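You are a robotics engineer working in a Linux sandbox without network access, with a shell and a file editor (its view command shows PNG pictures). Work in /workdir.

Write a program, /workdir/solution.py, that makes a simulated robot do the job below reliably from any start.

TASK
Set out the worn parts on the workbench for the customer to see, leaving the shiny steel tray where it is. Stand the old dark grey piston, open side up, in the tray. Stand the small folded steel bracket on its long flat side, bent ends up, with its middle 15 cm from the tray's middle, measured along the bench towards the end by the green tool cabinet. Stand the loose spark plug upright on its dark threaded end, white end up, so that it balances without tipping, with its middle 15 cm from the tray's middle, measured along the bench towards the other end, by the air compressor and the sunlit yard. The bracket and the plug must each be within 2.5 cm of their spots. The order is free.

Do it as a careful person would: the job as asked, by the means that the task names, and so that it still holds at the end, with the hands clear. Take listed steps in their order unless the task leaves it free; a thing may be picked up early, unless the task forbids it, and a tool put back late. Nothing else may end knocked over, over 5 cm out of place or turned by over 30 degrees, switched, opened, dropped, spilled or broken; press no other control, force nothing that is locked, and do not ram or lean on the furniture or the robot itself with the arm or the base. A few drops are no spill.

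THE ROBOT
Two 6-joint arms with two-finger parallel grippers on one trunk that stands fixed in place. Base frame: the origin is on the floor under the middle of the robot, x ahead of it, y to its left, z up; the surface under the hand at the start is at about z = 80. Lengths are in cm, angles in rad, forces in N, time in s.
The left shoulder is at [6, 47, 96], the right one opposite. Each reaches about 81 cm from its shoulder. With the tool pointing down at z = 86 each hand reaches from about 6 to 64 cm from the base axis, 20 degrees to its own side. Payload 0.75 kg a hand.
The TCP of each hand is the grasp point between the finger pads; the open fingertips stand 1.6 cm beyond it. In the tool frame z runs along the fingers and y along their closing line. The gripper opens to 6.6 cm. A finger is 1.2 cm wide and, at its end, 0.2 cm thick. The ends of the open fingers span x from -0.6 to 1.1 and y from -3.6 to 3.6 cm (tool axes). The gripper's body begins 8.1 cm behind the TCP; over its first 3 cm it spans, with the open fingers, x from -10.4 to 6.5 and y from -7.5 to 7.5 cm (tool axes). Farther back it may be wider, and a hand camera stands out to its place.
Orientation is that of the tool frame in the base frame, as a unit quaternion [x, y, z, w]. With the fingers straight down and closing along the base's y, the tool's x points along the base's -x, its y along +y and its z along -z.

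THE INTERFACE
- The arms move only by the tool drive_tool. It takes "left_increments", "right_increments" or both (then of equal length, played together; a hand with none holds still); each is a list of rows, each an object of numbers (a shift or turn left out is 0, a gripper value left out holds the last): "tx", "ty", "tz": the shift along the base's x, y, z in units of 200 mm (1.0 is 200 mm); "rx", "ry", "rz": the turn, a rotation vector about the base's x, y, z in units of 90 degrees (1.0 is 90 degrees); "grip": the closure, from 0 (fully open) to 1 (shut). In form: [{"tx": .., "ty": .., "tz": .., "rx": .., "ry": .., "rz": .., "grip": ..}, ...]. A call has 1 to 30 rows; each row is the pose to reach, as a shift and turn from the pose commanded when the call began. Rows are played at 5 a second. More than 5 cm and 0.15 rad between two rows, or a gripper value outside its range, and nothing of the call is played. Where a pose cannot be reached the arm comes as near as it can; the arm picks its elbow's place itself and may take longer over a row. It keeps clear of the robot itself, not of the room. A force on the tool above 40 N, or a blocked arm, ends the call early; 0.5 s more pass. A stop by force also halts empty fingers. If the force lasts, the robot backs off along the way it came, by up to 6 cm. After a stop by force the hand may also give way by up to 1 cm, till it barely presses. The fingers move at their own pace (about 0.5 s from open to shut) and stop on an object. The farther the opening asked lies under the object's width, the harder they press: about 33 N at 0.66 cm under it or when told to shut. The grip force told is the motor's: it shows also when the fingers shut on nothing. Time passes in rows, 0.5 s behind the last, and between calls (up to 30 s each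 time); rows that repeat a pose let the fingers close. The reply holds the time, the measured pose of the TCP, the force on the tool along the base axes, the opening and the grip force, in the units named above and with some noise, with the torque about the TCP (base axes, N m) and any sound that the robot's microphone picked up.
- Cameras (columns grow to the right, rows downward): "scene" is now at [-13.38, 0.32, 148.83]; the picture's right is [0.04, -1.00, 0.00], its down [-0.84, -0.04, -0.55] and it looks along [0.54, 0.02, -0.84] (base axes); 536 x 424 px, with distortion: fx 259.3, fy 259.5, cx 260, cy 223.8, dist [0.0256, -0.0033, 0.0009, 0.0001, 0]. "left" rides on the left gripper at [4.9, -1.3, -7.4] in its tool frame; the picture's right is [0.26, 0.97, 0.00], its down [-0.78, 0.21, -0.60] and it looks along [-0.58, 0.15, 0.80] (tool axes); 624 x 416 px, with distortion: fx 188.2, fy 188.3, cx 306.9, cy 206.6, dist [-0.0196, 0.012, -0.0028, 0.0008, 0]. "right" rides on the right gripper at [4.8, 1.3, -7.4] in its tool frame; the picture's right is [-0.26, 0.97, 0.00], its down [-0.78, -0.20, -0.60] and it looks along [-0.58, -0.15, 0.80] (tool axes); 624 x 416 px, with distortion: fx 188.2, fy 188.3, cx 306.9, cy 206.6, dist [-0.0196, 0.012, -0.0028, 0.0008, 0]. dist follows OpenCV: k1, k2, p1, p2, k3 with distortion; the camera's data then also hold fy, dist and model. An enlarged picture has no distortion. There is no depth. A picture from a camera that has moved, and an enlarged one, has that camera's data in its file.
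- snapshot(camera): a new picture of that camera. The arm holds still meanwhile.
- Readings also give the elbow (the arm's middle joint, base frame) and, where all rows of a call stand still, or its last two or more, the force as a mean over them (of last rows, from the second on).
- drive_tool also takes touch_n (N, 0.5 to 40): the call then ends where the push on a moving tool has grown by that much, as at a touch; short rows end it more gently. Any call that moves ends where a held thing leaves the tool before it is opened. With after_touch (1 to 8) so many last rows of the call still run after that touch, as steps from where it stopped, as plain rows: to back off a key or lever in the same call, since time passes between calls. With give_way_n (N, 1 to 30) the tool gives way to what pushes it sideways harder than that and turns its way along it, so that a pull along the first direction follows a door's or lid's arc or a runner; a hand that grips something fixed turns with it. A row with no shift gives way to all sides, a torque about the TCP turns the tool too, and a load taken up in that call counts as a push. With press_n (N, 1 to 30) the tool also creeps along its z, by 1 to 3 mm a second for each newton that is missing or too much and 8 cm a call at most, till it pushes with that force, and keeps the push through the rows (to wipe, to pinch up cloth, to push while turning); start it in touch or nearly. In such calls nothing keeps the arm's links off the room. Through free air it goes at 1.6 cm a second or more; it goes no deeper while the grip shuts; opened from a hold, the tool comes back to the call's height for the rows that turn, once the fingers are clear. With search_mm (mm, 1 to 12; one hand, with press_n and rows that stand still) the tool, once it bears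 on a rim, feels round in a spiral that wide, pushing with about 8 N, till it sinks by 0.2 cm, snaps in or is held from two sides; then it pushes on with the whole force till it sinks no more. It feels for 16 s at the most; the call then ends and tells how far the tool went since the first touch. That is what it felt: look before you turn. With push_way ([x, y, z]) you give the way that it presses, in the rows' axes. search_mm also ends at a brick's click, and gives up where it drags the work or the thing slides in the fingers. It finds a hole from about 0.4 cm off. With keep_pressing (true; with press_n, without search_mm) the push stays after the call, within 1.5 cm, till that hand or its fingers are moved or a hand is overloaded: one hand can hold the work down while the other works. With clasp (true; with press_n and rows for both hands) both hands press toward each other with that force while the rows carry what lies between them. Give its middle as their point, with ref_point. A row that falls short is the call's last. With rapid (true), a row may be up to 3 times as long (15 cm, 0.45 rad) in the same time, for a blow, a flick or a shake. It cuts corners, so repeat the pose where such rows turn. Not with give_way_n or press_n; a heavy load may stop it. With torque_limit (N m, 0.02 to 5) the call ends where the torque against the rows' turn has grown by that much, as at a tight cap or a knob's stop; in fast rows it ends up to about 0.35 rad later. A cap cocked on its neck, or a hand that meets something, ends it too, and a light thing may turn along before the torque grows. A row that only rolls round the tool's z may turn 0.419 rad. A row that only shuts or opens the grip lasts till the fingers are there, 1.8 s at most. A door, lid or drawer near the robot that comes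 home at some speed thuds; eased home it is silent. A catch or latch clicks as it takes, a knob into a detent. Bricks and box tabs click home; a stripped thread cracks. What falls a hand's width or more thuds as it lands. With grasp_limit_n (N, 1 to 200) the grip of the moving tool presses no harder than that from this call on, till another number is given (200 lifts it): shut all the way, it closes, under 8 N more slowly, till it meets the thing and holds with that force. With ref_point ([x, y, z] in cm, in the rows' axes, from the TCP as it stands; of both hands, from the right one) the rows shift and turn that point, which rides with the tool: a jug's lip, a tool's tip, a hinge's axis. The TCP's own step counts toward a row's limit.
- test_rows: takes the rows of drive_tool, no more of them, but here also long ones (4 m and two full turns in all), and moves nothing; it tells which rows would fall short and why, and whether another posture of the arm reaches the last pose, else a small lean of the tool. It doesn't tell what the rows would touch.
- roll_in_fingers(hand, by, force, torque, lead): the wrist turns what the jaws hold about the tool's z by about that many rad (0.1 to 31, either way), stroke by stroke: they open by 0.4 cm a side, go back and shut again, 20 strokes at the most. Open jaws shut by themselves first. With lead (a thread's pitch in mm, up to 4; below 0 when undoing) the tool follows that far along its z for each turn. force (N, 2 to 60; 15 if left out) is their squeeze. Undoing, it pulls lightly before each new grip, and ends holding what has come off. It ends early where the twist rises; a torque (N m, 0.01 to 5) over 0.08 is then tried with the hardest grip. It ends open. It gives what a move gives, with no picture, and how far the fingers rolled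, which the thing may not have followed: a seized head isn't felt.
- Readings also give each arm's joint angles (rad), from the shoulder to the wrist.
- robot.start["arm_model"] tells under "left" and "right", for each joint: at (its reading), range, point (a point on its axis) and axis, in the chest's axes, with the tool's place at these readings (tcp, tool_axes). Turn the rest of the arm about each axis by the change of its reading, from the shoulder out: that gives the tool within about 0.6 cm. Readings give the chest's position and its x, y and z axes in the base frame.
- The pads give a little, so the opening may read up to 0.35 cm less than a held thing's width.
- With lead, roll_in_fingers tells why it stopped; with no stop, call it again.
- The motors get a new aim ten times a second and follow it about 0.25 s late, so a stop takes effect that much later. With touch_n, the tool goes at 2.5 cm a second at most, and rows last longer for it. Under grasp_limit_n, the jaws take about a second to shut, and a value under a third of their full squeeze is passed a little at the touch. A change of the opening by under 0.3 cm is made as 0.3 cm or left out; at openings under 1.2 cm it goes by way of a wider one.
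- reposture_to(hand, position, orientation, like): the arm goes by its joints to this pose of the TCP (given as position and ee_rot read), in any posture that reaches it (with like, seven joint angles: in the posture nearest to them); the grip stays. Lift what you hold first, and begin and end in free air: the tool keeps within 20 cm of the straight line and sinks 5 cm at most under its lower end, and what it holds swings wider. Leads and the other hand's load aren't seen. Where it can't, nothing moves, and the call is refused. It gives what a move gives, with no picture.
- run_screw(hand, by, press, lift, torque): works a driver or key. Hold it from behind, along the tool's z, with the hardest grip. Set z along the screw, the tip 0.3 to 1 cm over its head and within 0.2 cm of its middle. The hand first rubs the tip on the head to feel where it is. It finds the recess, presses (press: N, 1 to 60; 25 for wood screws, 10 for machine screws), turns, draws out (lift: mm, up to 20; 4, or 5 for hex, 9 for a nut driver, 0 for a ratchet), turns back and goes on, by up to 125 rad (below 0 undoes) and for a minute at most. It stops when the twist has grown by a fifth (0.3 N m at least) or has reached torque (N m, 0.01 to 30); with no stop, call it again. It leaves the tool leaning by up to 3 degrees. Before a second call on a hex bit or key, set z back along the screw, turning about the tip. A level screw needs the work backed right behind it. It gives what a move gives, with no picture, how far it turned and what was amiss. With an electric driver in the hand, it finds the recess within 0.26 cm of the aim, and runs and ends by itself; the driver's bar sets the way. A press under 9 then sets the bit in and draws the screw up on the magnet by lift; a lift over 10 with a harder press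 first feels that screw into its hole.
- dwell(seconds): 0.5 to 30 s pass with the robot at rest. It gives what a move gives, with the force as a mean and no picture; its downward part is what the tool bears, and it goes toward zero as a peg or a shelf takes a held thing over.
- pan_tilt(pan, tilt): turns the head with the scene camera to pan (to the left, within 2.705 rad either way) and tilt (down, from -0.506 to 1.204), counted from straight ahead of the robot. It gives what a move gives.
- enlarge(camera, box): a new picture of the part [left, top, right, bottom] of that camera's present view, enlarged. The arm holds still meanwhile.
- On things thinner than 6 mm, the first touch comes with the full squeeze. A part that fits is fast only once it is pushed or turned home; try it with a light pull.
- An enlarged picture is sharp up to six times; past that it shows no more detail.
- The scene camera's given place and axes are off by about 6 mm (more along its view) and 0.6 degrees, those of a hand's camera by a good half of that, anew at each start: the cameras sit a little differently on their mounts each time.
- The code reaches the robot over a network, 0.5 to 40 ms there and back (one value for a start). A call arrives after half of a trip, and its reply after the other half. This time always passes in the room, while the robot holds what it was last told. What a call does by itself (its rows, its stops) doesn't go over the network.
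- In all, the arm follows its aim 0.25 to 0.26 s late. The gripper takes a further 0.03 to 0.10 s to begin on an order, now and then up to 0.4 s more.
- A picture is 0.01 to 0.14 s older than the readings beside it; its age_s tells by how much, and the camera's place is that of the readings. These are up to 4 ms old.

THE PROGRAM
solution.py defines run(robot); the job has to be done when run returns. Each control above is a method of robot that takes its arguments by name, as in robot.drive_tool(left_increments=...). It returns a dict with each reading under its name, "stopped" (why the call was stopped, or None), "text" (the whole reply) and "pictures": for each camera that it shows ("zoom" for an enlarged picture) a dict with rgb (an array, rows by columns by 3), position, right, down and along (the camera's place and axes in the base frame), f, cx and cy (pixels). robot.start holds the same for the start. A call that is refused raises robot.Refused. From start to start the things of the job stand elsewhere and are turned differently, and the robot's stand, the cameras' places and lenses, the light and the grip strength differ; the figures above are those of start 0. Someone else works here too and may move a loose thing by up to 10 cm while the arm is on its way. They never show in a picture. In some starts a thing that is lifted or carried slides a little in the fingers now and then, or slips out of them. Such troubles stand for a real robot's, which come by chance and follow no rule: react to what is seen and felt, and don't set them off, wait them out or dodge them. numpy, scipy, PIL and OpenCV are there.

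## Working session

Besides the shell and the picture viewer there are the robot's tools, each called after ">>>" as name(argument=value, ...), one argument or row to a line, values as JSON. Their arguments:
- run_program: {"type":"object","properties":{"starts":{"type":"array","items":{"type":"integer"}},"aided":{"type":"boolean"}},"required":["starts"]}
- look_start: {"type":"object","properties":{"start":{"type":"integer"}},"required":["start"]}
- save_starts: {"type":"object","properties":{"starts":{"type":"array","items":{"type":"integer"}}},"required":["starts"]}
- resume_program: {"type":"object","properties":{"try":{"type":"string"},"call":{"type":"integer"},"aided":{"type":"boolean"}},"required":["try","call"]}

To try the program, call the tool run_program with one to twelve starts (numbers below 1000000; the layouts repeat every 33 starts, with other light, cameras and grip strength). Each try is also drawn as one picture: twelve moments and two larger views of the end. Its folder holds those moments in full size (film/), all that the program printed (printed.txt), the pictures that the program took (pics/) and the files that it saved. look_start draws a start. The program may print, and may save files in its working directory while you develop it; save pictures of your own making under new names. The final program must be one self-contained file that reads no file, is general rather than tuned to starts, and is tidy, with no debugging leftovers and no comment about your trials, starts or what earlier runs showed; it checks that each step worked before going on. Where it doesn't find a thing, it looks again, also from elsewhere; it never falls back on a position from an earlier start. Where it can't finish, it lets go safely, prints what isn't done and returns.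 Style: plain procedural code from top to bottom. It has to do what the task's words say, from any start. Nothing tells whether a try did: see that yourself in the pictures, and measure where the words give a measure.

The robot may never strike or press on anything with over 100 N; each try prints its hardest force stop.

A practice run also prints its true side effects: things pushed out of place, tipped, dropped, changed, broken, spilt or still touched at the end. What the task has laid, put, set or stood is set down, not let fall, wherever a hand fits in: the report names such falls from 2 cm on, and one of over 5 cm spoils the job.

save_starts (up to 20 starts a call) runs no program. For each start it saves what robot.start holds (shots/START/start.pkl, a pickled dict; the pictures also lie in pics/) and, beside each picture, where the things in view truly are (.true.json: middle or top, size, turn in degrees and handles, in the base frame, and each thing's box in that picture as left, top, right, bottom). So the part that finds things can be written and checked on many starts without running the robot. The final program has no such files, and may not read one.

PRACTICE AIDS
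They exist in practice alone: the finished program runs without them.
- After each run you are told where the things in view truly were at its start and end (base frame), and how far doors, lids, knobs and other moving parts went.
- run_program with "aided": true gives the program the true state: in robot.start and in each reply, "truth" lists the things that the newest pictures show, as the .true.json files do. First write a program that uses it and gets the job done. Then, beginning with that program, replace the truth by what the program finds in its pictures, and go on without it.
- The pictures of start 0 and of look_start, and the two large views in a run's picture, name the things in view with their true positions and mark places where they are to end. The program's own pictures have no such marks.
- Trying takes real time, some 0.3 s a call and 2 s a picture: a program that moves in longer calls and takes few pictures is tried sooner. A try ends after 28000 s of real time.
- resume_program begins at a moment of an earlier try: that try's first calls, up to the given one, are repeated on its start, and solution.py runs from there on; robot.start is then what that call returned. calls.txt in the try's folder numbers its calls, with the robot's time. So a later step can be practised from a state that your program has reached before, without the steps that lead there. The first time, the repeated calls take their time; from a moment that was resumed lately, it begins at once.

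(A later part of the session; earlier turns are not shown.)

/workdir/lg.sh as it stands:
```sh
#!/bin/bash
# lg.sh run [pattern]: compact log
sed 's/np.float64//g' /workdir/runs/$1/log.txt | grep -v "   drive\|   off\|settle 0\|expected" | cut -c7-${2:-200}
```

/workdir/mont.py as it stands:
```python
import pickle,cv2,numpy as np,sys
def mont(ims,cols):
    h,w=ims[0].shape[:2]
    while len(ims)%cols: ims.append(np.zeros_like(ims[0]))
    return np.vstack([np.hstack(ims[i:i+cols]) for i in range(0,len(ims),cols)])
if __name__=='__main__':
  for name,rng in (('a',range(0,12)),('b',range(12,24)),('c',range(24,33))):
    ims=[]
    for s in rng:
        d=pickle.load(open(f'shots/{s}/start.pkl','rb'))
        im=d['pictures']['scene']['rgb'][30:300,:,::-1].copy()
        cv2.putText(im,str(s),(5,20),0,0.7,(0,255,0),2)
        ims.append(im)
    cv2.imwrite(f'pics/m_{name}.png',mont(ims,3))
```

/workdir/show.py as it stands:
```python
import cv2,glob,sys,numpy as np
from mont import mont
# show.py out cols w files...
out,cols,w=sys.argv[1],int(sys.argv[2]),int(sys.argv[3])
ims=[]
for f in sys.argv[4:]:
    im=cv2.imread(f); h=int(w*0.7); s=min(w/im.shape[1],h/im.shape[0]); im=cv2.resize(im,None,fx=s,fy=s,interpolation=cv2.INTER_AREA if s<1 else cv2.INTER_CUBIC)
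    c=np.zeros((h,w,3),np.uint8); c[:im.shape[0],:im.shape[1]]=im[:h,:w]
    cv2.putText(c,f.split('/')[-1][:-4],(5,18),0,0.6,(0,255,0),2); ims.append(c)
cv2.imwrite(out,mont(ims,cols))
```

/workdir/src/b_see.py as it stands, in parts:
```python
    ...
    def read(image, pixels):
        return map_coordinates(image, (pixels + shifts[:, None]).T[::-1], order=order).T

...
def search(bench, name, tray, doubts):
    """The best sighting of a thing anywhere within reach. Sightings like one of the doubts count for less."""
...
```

```bash
cd /workdir && python show.py pics/z.png 4 470 runs/009_start3/k05* runs/009_start3/k1[012]* $(ls runs/009_start3/pics/*_left.png | sed -n '6,9p') runs/009_start18/k05* $(ls runs/009_start24/pics/*_left.png | sed -n '4p')  $(ls runs/009_start3/k*far* | head -2)
```

```text
(no output)
```

View /workdir/pics/z.png

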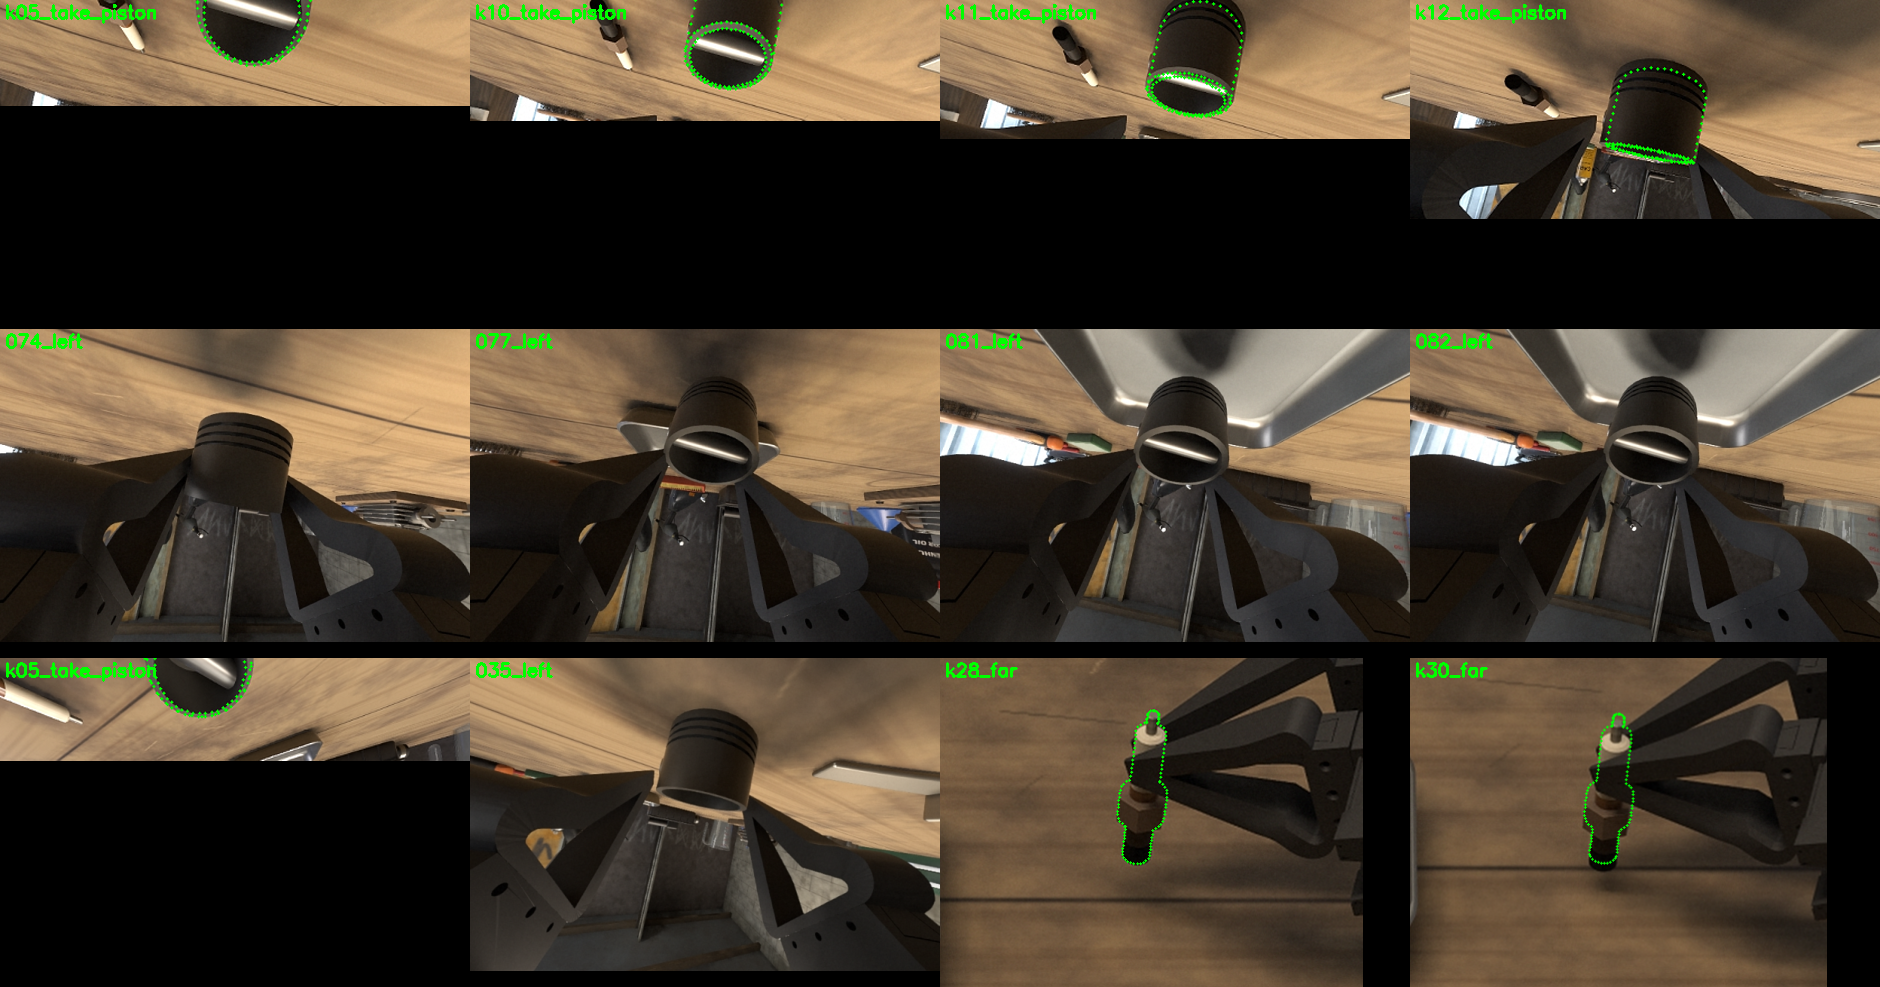

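```bash
cd /workdir && python - <<'E'
import re,glob,numpy as np
for f in sorted(glob.glob('runs/009_*/log.txt')):
    L=open(f).read().split('\n'); Fz=[];low=[];cal=[];pk=[];st=[]
    for i,l in enumerate(L):
        m=re.search(r'drive (\w) (\d+) \[(.*?)\] -> \[(.*?)\] w ([\d.]+) F \[(.*?)\]',l)
        if m:
            z=float(m[4].split()[2]); F=[float(x) for x in m[6].split(',')]
            if z>86 : Fz.append(F[2])
            if m[2]=='5' and float(m[5])<1.8 and float(m[5])>0.3 and np.abs([float(x) for x in m[3].split()]).max()==0: pk.append((m[1],z,F[2],float(m[5])))
        if 'lowered' in l: low.append(float(re.search(r'\[(.*?)\]',l)[1].split()[2]))
        if 'calibrate' in l: cal.append(l.split('calibrate')[1].split(']')[0])
        m=re.search(r'settle (\d+)',l)
        if m: st.append(int(m[1]))
    print(f[5:-8],'Fz',min(Fz),max(Fz),'low',low,cal,pk[:3],'settle13:',st.count(13))
E
for r in 1 6 7 8 10 24; do ./lg.sh 009_start$r | grep "plug at" | tail -3 | tr '\n' ' '; echo; done; ./lg.sh 009_start10 | grep PLAN
```

```text
009_start1 Fz -10.4 8.2 low [-0.11, -0.04, -0.13] [' left [0.29 0.14 0.19', ' right [ 0.31  0.18 -0.1 '] [('l', 81.76, 3.6, 1.72), ('r', 81.67, 3.2, 0.92)] settle13: 0
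009_start10 Fz -10.2 7.9 low [-0.1, 0.01, -0.0, -0.1] [' right [0.1  0.08 0.43', ' left [-0.28  0.17  0.15'] [('l', 81.84, 2.0, 1.72), ('r', 81.97, -0.6, 0.91), ('r', 81.44, 4.3, 0.91)] settle13: 1
009_start18 Fz -9.4 7.9 low [-0.02, 0.01, 0.02] [' right [-0.14 -0.17  0.23', ' left [-0.07 -0.04 -0.08'] [('l', 82.0, 7.1, 1.71), ('r', 81.78, 0.3, 1.43)] settle13: 1
009_start24 Fz -9.6 8.4 low [-0.01, 0.11, -0.05] [' left [-0.12  0.13 -0.16', ' right [ 0.04 -0.08 -0.68'] [('l', 81.84, 10.6, 1.7), ('r', 81.67, 9.0, 0.9)] settle13: 1
009_start3 Fz -9.8 7.6 low [0.06, -5.29] [' left [ 0.04 -0.18  0.23', ' right [ 0.31  0.24 -0.67'] [('l', 81.95, 8.0, 1.74), ('r', 81.76, 4.9, 0.91)] settle13: 0
009_start6 Fz -8.6 7.2 low [-0.01, 0.04, -0.06] [' left [0.26 0.06 0.04', ' right [ 0.01 -0.18 -0.16'] [('l', 81.8, 1.3, 1.72), ('r', 81.71, 3.6, 0.91)] settle13: 0
009_start7 Fz -9.0 7.4 low [-0.06, 0.11, -0.16] [' right [ 0.03 -0.1  -0.3 ', ' left [-0.17  0.21 -0.05'] [('l', 81.99, 4.3, 1.71), ('r', 81.66, 12.0, 0.9)] settle13: 1
009_start8 Fz -9.8 7.0 low [0.15, 0.04, -0.05] [' left [-0.21 -0.05  0.47', ' right [-0.42  0.04  0.  '] [('l', 81.64, 1.2, 1.7), ('r', 81.54, 6.4, 0.89)] settle13: 0
  plug at [ 54.1  -12.4   81.41] tilt [-0.63 -0.54]   plug at [ 54.09 -12.29  80.63] tilt [0.19 0.23]   plug at [ 54.18 -12.15  79.99] tilt [ 0.22 -0.59] 
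  plug at [57.11 -9.58 81.2 ] tilt [-0.51  0.26]   plug at [57.   -9.55 80.61] tilt [0.08 0.4 ]   plug at [57.15 -9.53 79.95] tilt [0.13 0.31] 
  plug at [ 61.54 -26.    82.56] tilt [0.21 1.71]   plug at [ 61.3  -25.41  81.12] tilt [-0.53  0.39]   plug at [ 61.33 -25.24  80.02] tilt [-0.78 -0.03] 
  plug at [46.64 -9.45 81.32] tilt [-0.49  0.1 ]   plug at [46.8  -9.37 80.77] tilt [-0.21 -0.13]   plug at [46.9  -9.23 79.97] tilt [-0.1  -0.52] 
  plug at [ 53.83 -16.69  81.45] tilt [-0.97 -0.24]   plug at [ 53.73 -16.74  80.89] tilt [-0.81 -0.28]   plug at [ 53.7  -16.7   79.97] tilt [-1.02 -0.35] 
  plug at [ 63.55 -10.24  82.69] tilt [0.25 0.67]   plug at [ 63.52 -10.51  81.15] tilt [-1.54  0.02]   plug at [ 63.46 -10.54  80.01] tilt [-1.06 -0.34] 
PLAN piston right up [53.39 -1.58 45.  ] lean 30.0 30.0
PLAN bracket left up [ 53.14  13.37 120.  ] lean 15.0 15.0
PLAN plug right lying [ 35. -15. 330.] lean 15.0 15.0
PLAN plug right up [ 53.55 -16.62  90.  ] lean 35.0 55.0
```

```bash
cd /workdir && ls && wc -l src/*.py && cat build.py && cat src/a_head.py src/b_see.py
```

```text
__pycache__
build.py
dev.py
kin.py
lg.sh
mont.py
off.py
pics
reg.py
runs
shots
show.py
solution.py
src
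start0
summ.py
t_dims.py
t_find.py
t_plan.py
t_reg.py
t_reg2.py
  120 src/a_head.py
  197 src/b_see.py
   58 src/c_reg.py
  134 src/d_plan.py
  120 src/e_move.py
  214 src/f_job.py
  843 total
import glob,sys
src=''.join(open(f).read() for f in sorted(glob.glob('/workdir/src/*.py')))
if 'final' in sys.argv:
    src=''.join(l for l in src.splitlines(True) if not l.rstrip().endswith('#D'))
compile(src,'solution.py','exec'); open('/workdir/solution.py','w').write(src); print(src.count('\n'),'lines')
"""Set out a piston, a bracket and a spark plug on the workbench.

The head camera maps the bench and finds the parts by their outlines. The arms' readings are too coarse for
such small parts, so each hand finds its true pose by matching the bench's grain and stains in its own
camera against that map. All lengths are in cm, in the frame of the map; poses are 4 x 4 matrices.
"""
import cv2
import numpy as np
from numpy.linalg import inv, norm
from scipy.ndimage import map_coordinates
from scipy.optimize import least_squares, minimize
from scipy.spatial.transform import Rotation
import pickle, time  #D
np.set_printoptions(precision=2, suppress=True, linewidth=250)  #D
T0, KEPT = time.process_time(), []  #D
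def note(*a): open("log.txt", "a").write((f"{time.process_time() - T0:5.0f} " + " ".join(str(np.round(x, 2)) if isinstance(x, (float, np.ndarray)) else str(x) for x in a) + "\n").replace("np.float64", "").replace("array", "").replace("upright", "up"))  #D
def keep(tag, view, name=None, pose=None):  #D
    v = cut_out(view, pose, 7 if name != "tray" else 11); k = 420 / max(v["rgb"].shape[:2]); im = cv2.resize(v["rgb"][..., ::-1].astype(np.uint8), None, fx=k, fy=k, interpolation=cv2.INTER_CUBIC)  #D
    p, _, s = outline(v, name, pose); KEPT.append(tag)  #D
    for q in p[s > 0]: cv2.circle(im, tuple(np.clip((q + 0.5) * k - 0.5, -99, 999).round().astype(int).tolist()), 1, (0, 255, 0), -1)  #D
    cv2.imwrite(f"k{len(KEPT):02d}_{tag}.png", im)  #D
def deg(g): return np.r_[g[:3], np.degrees(g[3:])]  #D

BENCH = 80.0
TRAY_FLOOR = BENCH + 0.4
SPACING = 15.0                              # from the tray's middle to the bracket's and the plug's
UP = np.array([0.0, 0.0, 1.0])
CELL = 0.1                                  # size of a pixel of the map
MAP_CORNER = np.array([14.0, -54.0])
MAP_SIZE = (720, 1040)
LIKE = 0.5                                  # the likeness from which a thing counts as seen
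SHOULDER = {"left": np.array([6.0, 47.0, 96.0]), "right": np.array([6.0, -47.0, 96.0])}


class Setback(Exception):
    """A step did not work; the bench has to be looked at anew."""


# ---------------------------------------------------------------- geometry

def turn(axis, degrees):
    return Rotation.from_euler(axis, degrees, degrees=True).as_matrix()


def matrix(rotvec):
    return Rotation.from_rotvec(rotvec).as_matrix()


def frame(position, rot=np.eye(3)):
    pose = np.eye(4)
    pose[:3, :3], pose[:3, 3] = rot, position
    return pose


def placed(pose, points):
    return np.asarray(points, float) @ pose[:3, :3].T + pose[:3, 3]


def nudged(pose, shift, spin=(0, 0, 0)):
    """The pose shifted, and turned about its own origin, along the base's axes."""
    return frame(pose[:3, 3] + shift, matrix(spin) @ pose[:3, :3])


def raised(pose, height):
    return frame(pose[:3, 3] + height * UP, pose[:3, :3])


def gap(start, end):
    """The shift and the rotation vector that lead from one pose to another."""
    return np.r_[end[:3, 3] - start[:3, 3], Rotation.from_matrix(end[:3, :3] @ start[:3, :3].T).as_rotvec()]


def ring(radius, z, half_x=0.0, half_y=0.0):
    """A level circle, or a rectangle with round corners."""
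    angle = (np.arange(24) + 0.5) * np.pi / 12
    c, s = np.cos(angle), np.sin(angle)
    return np.c_[radius * c + half_x * np.sign(c), radius * s + half_y * np.sign(s), np.full(24, z)]


def rod(radius, low, high):
    return np.vstack([ring(radius, low), ring(radius, high)])


def block(xs, ys, zs):
    return np.array([[x, y, z] for x in xs for y in ys for z in zs], float)


# ---------------------------------------------------------------- the things
# Each has its origin in the middle of the side that it is to stand on, z up. "solids" are convex pieces,
# "rims" further edges that show from above, "tones" points that look lighter (+1) or darker (-1) than wood.
# "rests" gives, for each way it can lie (the likeliest first), its pose over a point of the bench and the step in
# which to try yaws (360 where it is round). The fingers take it at "hold", where it is "width" wide.

THINGS = {
    "tray": dict(
        solids=[np.vstack([ring(1.95, 2.5, 3.55, 6.0), ring(1.6, 0.0, 3.55, 6.0)])],
        rims=[ring(1.85, 2.5, 3.55, 6.0)], tones=[],
        rests={"upright": (frame([0, 0, 0]), 6)}),
    "piston": dict(
        solids=[rod(2.6, 0, 3.6)], rims=[ring(2.6, 3.6), ring(2.3, 3.6)],
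        tones=[(x, y, 1.8, -1) for x, y, _ in ring(2.0, 0)[::3]],
        rests={"upright": (frame([0, 0, 0]), 360), "lying": (frame([-1.8, 0, 2.6], turn("y", 90)), 12)},
        hold=(0, 0, 2.2), width=5.2),
    "bracket": dict(
        solids=[block((-3.35, 3.35), (-0.8, 0.8), (0, 0.3)), block((3.17, 3.35), (-0.8, 0.8), (0, 1.8))],
        rims=[], tones=[(x, y, 0.3, 1) for x in (-2.6, 0, 2.2) for y in (-0.3, 0.3)],
        rests={"upright": (frame([0, 0, 0]), 6)},
        hold=(3.15, 0, 0.7), width=1.6),
    "plug": dict(
        solids=[rod(0.5, 0, 1.92), rod(0.85, 1.92, 3.0), rod(0.53, 3.0, 5.8), rod(0.2, 5.8, 6.6)],
        rims=[], tones=[(0, 0, 0.2, -1), (0, 0, 0.6, -1), (0, 0, 4.4, 1), (0, 0, 5.3, 1)],
        rests={"lying": (frame([-3.3, 0, 0.8], turn("y", 90)), 6), "upright": (frame([0, 0, 0]), 360)},
        hold=(0, 0, 4.6), width=1.1),
}


def resting(name, rest, place, floor=BENCH):
    """A thing at rest over place = (x, y, yaw)."""
    pose = frame([place[0], place[1], floor], turn("z", place[2])) @ THINGS[name]["rests"][rest][0]
    return dict(name=name, rest=rest, place=np.array(place, float), floor=floor, pose=pose)
# ---------------------------------------------------------------- pictures

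def as_view(picture):
    axes = Rotation.from_matrix(np.c_[picture["right"], picture["down"], picture["along"]]).as_matrix()
    return dict(rgb=picture["rgb"].astype(np.float32), pose=frame(picture["position"], axes),
                f=np.array([picture["f"], picture.get("fy", picture["f"])]),
                centre=np.array([picture["cx"], picture["cy"]]), dist=picture.get("dist", np.zeros(5)))


def project(view, points):
    local = (np.asarray(points, float) - view["pose"][:3, 3]) @ view["pose"][:3, :3]
    x, y = (np.clip(local[..., i] / np.maximum(local[..., 2], 1e-3), -4, 4) for i in (0, 1))
    k1, k2, p1, p2, k3 = view["dist"]
    r = np.minimum(x * x + y * y, 4.5)
    bent = [x * k + 2 * p1 * x * y + p2 * (r + 2 * x * x), y * k + p1 * (r + 2 * y * y) + 2 * p2 * x * y]
    return view["centre"] + view["f"] * np.stack(bent, -1)


def blur(image, sigma):
    return cv2.GaussianBlur(image, (0, 0), sigma)


def shrink(mask, width):
    return cv2.erode(mask.astype(np.uint8), np.ones((width, width))) > 0


def map_points():
    cells = np.moveaxis(np.indices(MAP_SIZE), 0, -1)
    return np.dstack([MAP_CORNER + CELL * cells, np.full(MAP_SIZE, BENCH)])


def flatten(view, points):
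    """The picture laid out over these points of the bench, and where it covers them."""
    pixel = project(view, points).astype(np.float32)
    seen = np.all((pixel > 1) & (pixel < np.array(view["rgb"].shape[1::-1]) - 2), axis=-1)
    return cv2.remap(view["rgb"], pixel, None, cv2.INTER_LINEAR), seen


def wood_mask(rgb, seen):
    """Where a flattened picture shows bare wood, and the wood's level of blue."""
    colour = np.log(blur(rgb, 1.0) + 6)
    warmth, light = colour[..., 0] - colour[..., 2], colour.mean(2)
    glow = rgb[..., 0] - rgb[..., 2]
    sample = seen & (glow >= np.percentile(glow[seen], 70))
    light -= np.median(light[sample])
    wood = seen & (warmth > 0.45 * np.median(warmth[sample])) & (light > -0.9) & (light < 0.35)
    return wood, np.median(colour[..., 2][wood | sample])


def texture(rgb, mask):
    """The wood's fine pattern, free of shading, with the long grain toned down."""
    weight = mask.astype(np.float32)

    def mean(image, sigma):
        return blur(image * weight, sigma) / (blur(weight, sigma) + 1e-3)

    light = np.log(rgb.mean(2) + 6)
    fine = mean(light, 1.2) - mean(light, 7)
    fine -= 0.6 * cv2.GaussianBlur(fine * weight, (0, 1), 15) / (cv2.GaussianBlur(weight, (0, 1), 15) + 1e-3)
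    return np.clip(fine / np.sqrt(mean(fine * fine, 10) + 2e-5), -2.5, 2.5) * weight


def join_map(tiles):
    """One view of the bench, as if from the head camera's place straight down."""
    points, total, weights = map_points(), 0, 0
    for tile in tiles:
        rgb, seen = flatten(tile, points)
        weight = cv2.distanceTransform(np.pad(seen, 1).astype(np.uint8), cv2.DIST_L2, 3)[1:-1, 1:-1, None]
        total, weights = total + rgb * weight, weights + weight
    rgb = total / np.maximum(weights, 1e-6)
    wood, level = wood_mask(rgb, weights[..., 0] > 0)
    _, labels, stats, _ = cv2.connectedComponentsWithStats(wood.astype(np.uint8))
    planks = np.isin(labels, 1 + np.flatnonzero(stats[1:, 4] > 0.1 * stats[1:, 4].max())).astype(np.uint8)
    top = cv2.fillConvexPoly(np.zeros(MAP_SIZE, np.uint8), cv2.convexHull(cv2.findNonZero(planks)), 1) > 0
    eye = tiles[0]["pose"][:3, 3]
    return dict(rgb=rgb, pose=frame(eye, [[0, 1, 0], [1, 0, 0], [0, 0, -1]]), f=np.full(2, (eye[2] - BENCH) / CELL),
                centre=(eye[:2] - MAP_CORNER)[::-1] / CELL, dist=np.zeros(5),
                wood=wood, top=top, level=level, texture=texture(rgb, shrink(wood, 5)))


# ---------------------------------------------------------------- finding things by their outlines

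def edge_field(view, sigma):
    """Per pixel the edge's direction (as a doubled angle), long where the edge is clear, and how much paler
    than wood it is."""
    colour = blur(np.log(view["rgb"] + 12), 0.8)
    colour = np.dstack([colour, 3 * blur(colour[..., 0] - colour[..., 2], 0.8)])
    gx, gy = (cv2.Sobel(colour, cv2.CV_32F, i, 1 - i, scale=1 / 8) for i in (1, 0))
    power = (gx * gx + gy * gy).sum(2) + 0.08 ** 2
    tone = np.tanh(2.5 * (np.log(view["rgb"][..., 2] + 6) - view["level"]))
    return [blur(a, sigma) for a in ((gx * gx - gy * gy).sum(2) / power, 2 * (gx * gy).sum(2) / power, tone)]


def outline(view, name, pose, count=48):
    """Pixels along a thing's outline and rims, their doubled normals, and their shares of the whole length."""
    thing = THINGS[name]
    faces_eye = (view["pose"][:3, 3] - placed(pose, [0, 0, thing["solids"][0][:, 2].max()])) @ pose[:3, 2] > 0
    shapes = thing["solids"] + (thing["rims"] if faces_eye else [])
    hulls = [cv2.convexHull(project(view, placed(pose, s)).astype(np.float32))[:, 0].astype(float) for s in shapes]
    sides = [np.roll(hull, -1, 0) - hull + 1e-9 for hull in hulls]
    lengths = [norm(side, axis=1) for side in sides]
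    normals = [side[:, ::-1] * [1, -1] / length[:, None] for side, length in zip(sides, lengths)]
    pixels, doubled, shares = [], [], []
    for i, (hull, side, length, normal) in enumerate(zip(hulls, sides, lengths, normals)):
        ends = np.cumsum(length)
        way = (np.arange(count) + 0.5) * ends[-1] / count
        k = np.searchsorted(ends, way)
        pixel = hull[k] + side[k] * (1 - (ends[k] - way) / length[k])[:, None]
        share = np.full(count, ends[-1])
        for j in range(len(thing["solids"])):
            if j != i < len(thing["solids"]):
                outside = (pixel @ normals[j].T - (hulls[j] * normals[j]).sum(1)).max(1)
                share *= np.clip(outside + 0.7, 0, 1)
        pixels.append(pixel)
        doubled.append(np.c_[normal[k, 0] ** 2 - normal[k, 1] ** 2, 2 * normal[k, 0] * normal[k, 1]])
        shares.append(share)
    shares = np.concatenate(shares)
    return np.vstack(pixels), np.vstack(doubled), shares / (shares.sum() + 1e-9)


def likeness(view, field, name, pose, shifts=np.zeros((1, 2)), order=1):
    """How well the picture shows the thing in this pose (up to 1), for each shift in pixels."""
    def read(image, pixels):
        return map_coordinates(image, (pixels + shifts[:, None]).T[::-1], order=order).T

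    pixels, doubled, shares = outline(view, name, pose)
    pixels, doubled, shares = (a[shares > 0] for a in (pixels, doubled, shares))
    score = (read(field[0], pixels) * doubled[:, 0] + read(field[1], pixels) * doubled[:, 1]) @ shares
    tones = np.array(THINGS[name]["tones"])
    if len(tones):
        score = 0.75 * score + 0.25 * read(field[2], project(view, placed(pose, tones[:, :3]))) @ tones[:, 3] / len(tones)
    return score


def fit(views, name, pose_of, steps, sigmas=(2.5, 1.0)):
    """The numbers for pose_of under which the views show the thing best, and the likeness in each view."""
    x = np.zeros(len(steps))
    for sigma in sigmas:
        fields = [edge_field(view, sigma) for view in views]

        def scores(x):
            return [likeness(view, field, name, pose_of(x))[0] for view, field in zip(views, fields)]

        simplex = np.vstack([x, x + np.diag(steps) * sigma / 2.5])
        x = minimize(lambda x: -sum(scores(x)), x, method="Nelder-Mead",
                     options=dict(initial_simplex=simplex, xatol=0.02, fatol=1e-3, maxfev=80 * len(x))).x
    return x, scores(x)


def cut_out(view, pose, size):
    """The part of a view around a pose."""
    corners = project(view, pose[:3, 3] + block(*[(-size, size)] * 2, (0, size / 2)))
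    limit = np.array(view["rgb"].shape[1::-1])
    low = np.clip(corners.min(0), 0, limit - 8).astype(int)
    high = np.clip(corners.max(0), low + 8, limit).astype(int)
    return dict(view, rgb=view["rgb"][low[1]:high[1], low[0]:high[0]], centre=view["centre"] - low)


def refine(view, thing, sigmas=(2.5, 1.0)):
    """A resting thing brought into line with the view, with its likeness as "score"."""
    def moved(x):
        return resting(thing["name"], thing["rest"], thing["place"] + x, thing["floor"])

    x, (score,) = fit([cut_out(view, thing["pose"], 11)], thing["name"], lambda x: moved(x)["pose"], [0.3, 0.3, 4], sigmas)
    return dict(moved(x), score=score)


def search(bench, name, tray, doubts):
    """The best sighting of a thing anywhere within reach. Sightings like one of the doubts count for less."""
    def floor_at(x, y):
        inside = tray and np.all(np.abs(placed(inv(tray["pose"]), [x, y, 0])[:2]) < (5, 7.5))
        return TRAY_FLOOR if inside else BENCH

    def credit(thing):
        doubted = sum(doubt["name"] == name and doubt["rest"] == thing["rest"]
                      and norm(doubt["place"][:2] - thing["place"][:2]) < 2 for doubt in doubts)
        return thing["score"] - 0.1 * doubted - 0.04 * (thing["rest"] != list(rests)[0])

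    rests, field = THINGS[name]["rests"], edge_field(bench, 2.0)
    near_odd = cv2.dilate(shrink(shrink(bench["top"], 9) & ~bench["wood"], 3).astype(np.uint8), np.ones((45, 45)))
    shifts = np.mgrid[-30:31:3, -30:31:3].reshape(2, -1).T
    guesses = []
    for x, y, z in map_points()[30::60, 30::60][cv2.dilate(near_odd, np.ones((21, 21)))[30::60, 30::60] > 0]:
        if min(norm([x, y, z] - shoulder) for shoulder in SHOULDER.values()) > 79:
            continue
        for rest, (_, step) in rests.items():
            yaws = np.arange(0, 180 if name == "tray" else 360, step)
            scores = np.array([likeness(bench, field, name, resting(name, rest, (x, y, yaw), floor_at(x, y))["pose"], shifts, 0)
                               for yaw in yaws])
            best = scores.max(1).argmax()
            for i in {best, (best + len(yaws) // 2) % len(yaws)}:
                spot = [x, y] + CELL * shifts[scores[i].argmax(), ::-1]
                guesses.append(dict(resting(name, rest, (*spot, yaws[i]), floor_at(*spot)), score=scores[i].max()))
    found = [refine(bench, guess) for guess in sorted(guesses, key=credit)[-8:]]
    note("search", name, [(f["rest"][0], f["place"].round(1).tolist(), round(f["score"], 2)) for f in found])  #D
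    return max((thing for thing in found if credit(thing) > LIKE), key=credit, default=None)
```

```bash
cd /workdir && cat src/c_reg.py src/d_plan.py src/e_move.py
```

```text
# ---------------------------------------------------------------- a hand camera's true pose, from the wood

def patch_matches(view, bench, reach, half=20):
    """Pairs of bench points: where the view puts a patch of wood and where the map has it. Also how many
    patches were tried, and the wood's brightness."""
    eye = view["pose"][:3, 3]
    window = tuple(slice(max(c - 380, 0), max(c + 380, 1)) for c in ((eye[:2] - MAP_CORNER) / CELL).astype(int))
    points, mapped = map_points()[window], np.pad(bench["texture"][window], reach)
    rgb, seen = flatten(view, points)
    distance = norm(points - eye, axis=2)
    seen &= distance ** 2 < 0.45 * view["f"][0] * (eye[2] - BENCH)
    seen &= (points - eye) @ view["pose"][:3, 2] > 0.3 * distance
    if seen.sum() < 2000:
        return [], 0, 0
    wood, level = wood_mask(rgb, seen)
    wood = shrink(wood, 7)
    pattern = texture(rgb, wood)
    filled = cv2.blur((wood & bench["wood"][window]).astype(np.float32), (2 * half + 1,) * 2)
    middles = half + 14 * np.argwhere(filled[half:-half:14, half:-half:14] > 0.6)
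    pairs = []
    for i, j in middles:
        patch = pattern[i - half:i + half + 1, j - half:j + half + 1]
        around = mapped[i - half:i + half + 1 + 2 * reach, j - half:j + half + 1 + 2 * reach]
        score = cv2.matchTemplate(around, patch, cv2.TM_CCORR) / (np.sum(patch * patch) + 1e-6)
        a, b = np.unravel_index(score.argmax(), score.shape)
        if 0 < a < 2 * reach and 0 < b < 2 * reach and score[a, b] > 0.3:
            peaks = score[a - 1:a + 2, b], score[a, b - 1:b + 2]
            fine = [0.5 * (s[0] - s[2]) / (s[0] - 2 * s[1] + s[2] - 1e-9) for s in peaks]
            pairs.append([points[i, j], points[i, j] + CELL * np.r_[np.add([a, b], fine) - reach, 0]])
    return np.array(pairs), len(middles), level


def register(view, bench):
    """The view with its camera's pose corrected so that its wood lies on the map's, or None."""
    chance, stiffness = np.random.default_rng(0), 0.1 / np.array([1, 1, 1, 0.06, 0.06, 0.06])
    for reach in (45, 25, 10, 5):
        pairs, tried, level = patch_matches(view, bench, reach)
        if len(pairs) < 8:
            return None

        def miss(x):
            eye, rays = view["pose"][:3, 3] + x[:3], (pairs[:, 0] - view["pose"][:3, 3]) @ matrix(x[3:]).T
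            return (eye + rays * (BENCH - eye[2]) / np.minimum(rays[:, 2:], -1e-3) - pairs[:, 1])[:, :2]

        def agreeing(x):
            return np.sum(norm(miss(x), axis=1) < 0.12 + reach / 150)

        off = miss(np.zeros(6))
        slope = np.stack([(miss(step) - off) / 1e-4 for step in np.eye(6) * 1e-4], 2)
        trials = [-np.linalg.pinv(np.vstack([*slope[few], np.diag(stiffness)]))[:, :6] @ off[few].ravel()
                  for few in chance.integers(len(off), size=(8 * reach, 3))]
        x = least_squares(lambda x: np.r_[miss(x).ravel(), stiffness * x], max(trials, key=agreeing),
                          loss="cauchy", f_scale=0.15, x_scale=1 / stiffness).x
        agreed = agreeing(x)
        view = dict(view, pose=nudged(view["pose"], x[:3], x[3:]), level=level, agreed=(int(agreed), tried))
    return view if agreed >= max(25, 0.45 * tried) else None


# ---------------------------------------------------------------- what the arms can do, and what is in their way

def tool(yaw, lean):
    """A hand's orientation: fingers down, then leaned so that they point towards yaw."""
    return turn("z", yaw) @ turn("y", 180 - lean)


def arm_to(hand, wrist):
    """The forearm's orientation and the shoulder's angle with the wrist at this point."""
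    x, y, z = wrist - SHOULDER[hand]
    reach = np.sqrt(x * x + y * y + z * z)
    line, heading = np.arccos(z / reach), np.arctan2(y, x)
    pitch = line + np.arccos(min((reach ** 2 - 36) / (60 * reach), 1))
    shoulder = line - np.arccos(min((reach ** 2 + 36) / (61.2 * reach), 1)) - 0.197
    c, s, cp, sp = np.cos(heading), np.sin(heading), np.cos(pitch), np.sin(pitch)
    return np.array([[c * cp, -s, c * sp], [s * cp, c, s * sp], [-sp, 0, cp]]), shoulder


def posture(hand, pose):
    """The wrist's place and its three joints' angles for a pose of the hand."""
    wrist = pose[:3, 3] - 20 * pose[:3, 2]
    m = arm_to(hand, wrist)[0].T @ pose[:3, :3]
    return wrist, np.array([np.arctan2(m[1, 2], m[0, 2]), np.arccos(np.clip(m[2, 2], -1, 1)), np.arctan2(m[2, 1], -m[2, 0])])


def strain(hand, pose):
    """Per limit of the arm, how near this pose takes it: 0 is at ease, 1 as near as it should ever go."""
    wrist, (roll, bend, twist) = posture(hand, pose)
    reach = norm(wrist - SHOULDER[hand])
    return np.maximum(0, [(reach - 50) / 8.7, (26 - reach) / 10, (arm_to(hand, wrist)[1] - 0.9) / 0.25,
                          (0.9 - bend) / 0.5, (bend - 1.6) / 0.4, (abs(roll) - 1.4) / 1.3, (abs(twist) - 1.6) / 1.2])


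def hand_points(opening):
    """Points on the hand, in the tool frame, each with the room that it should be given."""
    sections = [(1.6, -0.3, 1.0, 0.25), (0.8, -0.5, 1.05, 0.5), (0, -0.7, 1.1, 0.8), (-1.5, -1.0, 1.2, 1.3),
                (-3, -1.5, 1.4, 1.8), (-4.5, -2.0, 1.6, 2.3), (-6.5, -2.5, 1.8, 2.8)]
    parts = [block((back, front), np.outer((-1, 1), (opening / 2, opening / 2 + thick)).ravel(), [z])
             for z, back, front, thick in sections]
    parts += [block((-2.5, 0, 2.5), np.linspace(-7.5, 7.5, 9), (-8.1, -11)),
              block((4.5, 6.5), (-2.5, 0, 2.5), (-8.1, -10, -12)),
              block((-5, -7.5, -10.2), (-2.1, 0, 2.1), [-9.6]), block([-11.1], (-2.1, 0, 2.1), [-11.7]),
              rod(4, -15, -22)[::2]]
    points = np.vstack(parts)
    return points, np.minimum(0.15 * (1.6 - points[:, 2]), 1.2)


def relief(things):
    """The height of whatever stands on the bench, cell by cell of the map, with some room around it."""
    def paint(outline_points, height):
        hull = cv2.convexHull(((outline_points[:, :2] - MAP_CORNER) / CELL)[:, ::-1].astype(np.int32))
        return cv2.fillConvexPoly(np.full(MAP_SIZE, BENCH, np.float32), hull, float(height))

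    heights = np.full(MAP_SIZE, BENCH, np.float32)
    for thing in things:
        for solid in THINGS[thing["name"]]["solids"]:
            corners = placed(thing["pose"], solid)
            layer = paint(corners, corners[:, 2].max())
            if thing["name"] == "tray":
                layer[paint(placed(thing["pose"], ring(1.1, 0, 3.5, 6.0)), TRAY_FLOOR) > BENCH] = TRAY_FLOOR
            heights = np.maximum(heights, layer)
    return cv2.dilate(heights, cv2.getStructuringElement(cv2.MORPH_ELLIPSE, (13, 13)))


def cells_of(points):
    cells = np.clip((np.asarray(points)[..., :2] - MAP_CORNER) / CELL, 0, np.subtract(MAP_SIZE, 1)).astype(int)
    return cells[..., 0], cells[..., 1]


def headroom(heights, points):
    return points[:, 2] - heights[cells_of(points)]


def opening_for(name):
    return min(THINGS[name]["width"] + 2.4, 6.6)


def grips(thing):
    """Poses in which a hand could take the thing, with the fingertips just clear of the floor."""
    kind = THINGS[thing["name"]]
    is_round = kind["rests"][thing["rest"]][1] == 360
    for yaw in range(0, 360, 15) if is_round else thing["place"][2] + np.array([0, 180]):
        for lean in range(-50, 51, 5 + 5 * is_round):
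            rot = tool(yaw, lean)
            pose = frame(placed(thing["pose"], kind["hold"]) - 0.35 * rot[:, 0], rot)
            too_low = thing["floor"] + 0.1 - placed(pose, block((-0.3, 1.0), [0], [1.6]))[:, 2].min()
            yield nudged(pose, rot[:, 2] * max(too_low, 0) / rot[2, 2])


def best_transfer(things, thing, goals):
    """The easiest way to bring a thing to one of the goals in one grip, as (cost, hand, grip, goal), or None."""
    heights = relief(other for other in things.values() if other["name"] != thing["name"])
    points, room = hand_points(opening_for(thing["name"]))

    def cost(hand, pose):
        strains = np.maximum(strain(hand, pose), strain(hand, raised(pose, 6)))
        if strains.max() > 1:
            return np.inf
        spare = headroom(heights, placed(pose, points)) - room
        return np.inf if spare.min() < 0 else np.sum(strains ** 2) + np.exp(-spare[room > 1].min()) + 1 + pose[2, 2]

    plans = []
    for pick in grips(thing):
        grip = inv(thing["pose"]) @ pick
        for hand in SHOULDER:
            pick_cost = cost(hand, pick)
            for goal in goals if pick_cost < np.inf else []:
                put = goal["pose"] @ grip
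                swing = norm(posture(hand, put)[1] - posture(hand, pick)[1])
                plans.append((pick_cost + cost(hand, put) + 0.15 * swing + goal["cost"](put), hand, grip, goal))
    return min((plan for plan in plans if plan[0] < np.inf), key=lambda plan: plan[0], default=None)


def route(hand, start, end, points, heights, clearance):
    """Poses from over start to over end that keep these points of the tool frame so far over everything."""
    (wrist, angles), (end_wrist, end_angles) = posture(hand, start), posture(hand, end)
    way = end[:3, 3] - start[:3, 3]
    count = 2 + int(max(norm(end_wrist - wrist) / 2, norm(way) / 2, np.abs(end_angles - angles).max() / 0.1))
    apart = np.maximum(np.abs(np.subtract.outer(range(count), range(count))) - 1, 0)
    heights = cv2.dilate(heights, cv2.getStructuringElement(cv2.MORPH_ELLIPSE, (27, 27)))
    routes = []
    for bulge in (0, 4, -4, 8, -8):
        poses = []
        for t in np.linspace(0, 1, count):
            point = wrist + t * (end_wrist - wrist) + bulge * np.sin(np.pi * t) * np.cross(UP, way) / (norm(way) + 1)
            rot = arm_to(hand, point)[0] @ Rotation.from_euler("ZYZ", angles + t * (end_angles - angles)).as_matrix()
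            poses.append(frame(point + 20 * rot[:, 2], rot))
        lifts = np.array([max(clearance - headroom(heights, placed(pose, points)).min(), 0) for pose in poses])
        poses = [raised(pose, lift) for pose, lift in zip(poses, (lifts - apart).max(1))]
        lowest = np.mean([placed(pose, points)[:, 2].min() for pose in poses])
        routes.append((lowest + 0.05 * abs(bulge) + 20 * max(1, *(strain(hand, pose).max() for pose in poses)), poses))
    return min(routes, key=lambda entry: entry[0])[1]


# ---------------------------------------------------------------- moving a hand

def read_pose(reply, hand):
    return frame(reply[hand + "_position"], Rotation.from_quat(reply[hand + "_ee_rot"]).as_matrix())


def new_arm(robot, hand):
    """What is known of an arm: "shift" and "twist" lead from its reading to its true pose, "eye" on to its camera."""
    read = read_pose(robot.start, hand)
    eye = inv(read) @ as_view(robot.start["pictures"][hand])["pose"]
    return dict(robot=robot, hand=hand, read=read, shift=np.zeros(3), twist=np.eye(3), given_eye=eye, eye=eye,
                calibrated=False, opening=robot.start[hand + "_grip_width"], load=None)


def where(arm):
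    return frame(arm["read"][:3, 3] + arm["shift"], arm["read"][:3, :3] @ arm["twist"])


def drive(arm, gaps, **columns):
    """Move the hand through these gaps from where it is now."""
    hand, steps = arm["hand"], [np.zeros(6)]
    for end in np.array(gaps, float):
        count = 1 + int(max(norm((end - steps[-1])[:3]) / 2.5, norm((end - steps[-1])[3:]) / 0.12))
        steps += list(np.linspace(steps[-1], end, count + 1)[1:])
    units = np.repeat([20, np.pi / 2], 3)
    rows = [dict(zip(("tx", "ty", "tz", "rx", "ry", "rz"), (step / units).tolist()), **columns) for step in steps[1:31]]
    reply = arm["robot"].drive_tool(**{hand + "_increments": rows})
    arm["read"], arm["opening"] = read_pose(reply, hand), reply[hand + "_grip_width"]
    note("   drive", hand[0], len(rows), deg(steps[-1]), "->", where(arm)[:3, 3], "w", arm["opening"], "F", reply[hand + "_contact_force"], "REACH" if "out of reach" in reply["text"] else "", reply["stopped"] or "", [l for l in reply["text"].split("\n") if "sound" in l or "hear" in l])  #D
    if arm["load"] and arm["opening"] < THINGS[arm["load"]]["width"] - 0.6:
        name, arm["load"] = arm["load"], None
        raise Setback(f"the {name} slipped out of the fingers")
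    if reply["stopped"]:
        raise Setback(f"the {hand} arm was stopped: {reply['stopped']}")


def set_fingers(arm, opening):
    drive(arm, np.zeros((5, 6)), grip=1 - opening / 6.6)


def settle(arm, target, tolerance):
    """Work the hand up to a pose: its soft joints stop short, so what is left is asked for again."""
    for _ in range(14):
        off = gap(where(arm), target)
        if norm(off[3:]) < 0.1 * tolerance:
            if norm(off[:3]) < tolerance:
                break
            off[3:] = 0
        drive(arm, [off])
    note("  settle", _, deg(gap(where(arm), target)))  #D
    if norm(gap(where(arm), target)[:3]) > tolerance + 0.5:
        raise Setback(f"the {arm['hand']} hand did not get where it should")


def locate(arm, bench):
    """Take a picture with the hand, learn its true pose from the wood, and return that view (None if it fails)."""
    view = as_view(arm["robot"].snapshot(camera=arm["hand"])["pictures"][arm["hand"]])
    arm["read"] = view["pose"] @ inv(arm["given_eye"])
    for guess in (where(arm), arm["read"], nudged(where(arm), 0, (0.05, 0, 0)), nudged(where(arm), 0, (0, 0.05, 0))):
        found = register(dict(view, pose=guess @ arm["eye"]), bench)
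        if found:
            true = found["pose"] @ inv(arm["eye"])
            note("  locate", found["agreed"], "change", deg(gap(where(arm), true)))  #D
            arm["shift"], arm["twist"] = true[:3, 3] - arm["read"][:3, 3], arm["read"][:3, :3].T @ true[:3, :3]
            return found
        note("  locate FAILED")  #D
    return None


def travel(arm, bench, end, clearance, load=np.zeros((0, 3))):
    """Take the hand, with these points of a load, to a pose over end."""
    points = np.vstack([hand_points(arm["opening"])[0], load])
    others = [thing for thing in bench["things"].values() if thing["name"] != arm["load"]]
    poses = route(arm["hand"], where(arm), end, points, relief(others), clearance)
    note(" travel", arm["hand"], len(poses), poses[0][:3, 3], poses[-1][:3, 3])  #D
    settle(arm, poses[0], 0.8)
    stride = 3 if arm["load"] else 6
    for i in range(1, len(poses), stride):
        drive(arm, [gap(where(arm), pose) for pose in poses[i:i + stride]])
        note("   off", deg(gap(where(arm), poses[i:i + stride][-1])))  #D
        if arm["load"] and i % (2 * stride) > stride:
            locate(arm, bench)
    settle(arm, poses[-1], 0.8)


def park(arm, bench, spread=42):
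    side = np.sign(SHOULDER[arm["hand"]][1])
    pose = frame([22, side * spread, 108], tool(-20 * side, 0))
    if norm(gap(where(arm), pose)[:3]) > 3:
        travel(arm, bench, pose, 5)


def bare_spots(bench, radius, near):
    """Points of the bench with bare wood all around, the nearest first."""
    bare = cv2.morphologyEx(bench["wood"].astype(np.uint8), cv2.MORPH_CLOSE, np.ones((9, 9)))
    room = CELL * cv2.distanceTransform(bare, cv2.DIST_L2, 3)
    return sorted(map_points()[::30, ::30][room[::30, ::30] > radius], key=lambda spot: norm(spot[:2] - near))


def calibrate(arm, bench):
    """Find where the hand's camera truly sits, from the corners of the open fingertips against bare wood."""
    hand, tips = arm["hand"], block([0.89], (-3.3, 3.3), [1.5])
    for spot in bare_spots(bench, 7, [36, 0.6 * SHOULDER[hand][1]])[:12:4]:
        travel(arm, bench, frame(spot + [-2, 0, 8], tool(0, 0)), 5)
        view = as_view(arm["robot"].enlarge(camera=hand, box=[190, 100, 430, 260])["pictures"]["zoom"])
        light = np.log(blur(view["rgb"], 1.0).mean(2) + 6)
        dark = (light < np.mean(np.percentile(light, (5, 60)))).astype(np.uint8)
        dark = cv2.dilate(cv2.morphologyEx(dark, cv2.MORPH_OPEN, np.ones((9, 9))), np.ones((11, 11))) & dark
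        pixels, corners = np.argwhere(dark)[:, ::-1], []
        for expected in project(dict(view, pose=arm["given_eye"]), tips):
            near = np.vstack([pixels[norm(pixels - expected, axis=1) < 60], expected + [0, 99]])
            corners.append(near[(near @ [0.7 * np.sign(view["centre"][0] - expected[0]), -1]).argmax()])
        solved = least_squares(lambda x: (project(dict(view, pose=nudged(arm["given_eye"], x)), tips) - corners).ravel(), np.zeros(3))
        note(" calibrate", hand, solved.x, solved.fun)  #D
        if np.abs(solved.fun).max() < 4 and np.abs(solved.x).max() < 1.2:
            arm["eye"], arm["calibrated"] = nudged(arm["given_eye"], solved.x), True
            return
    raise Setback(f"the {hand} hand's camera did not make out its fingertips")
```

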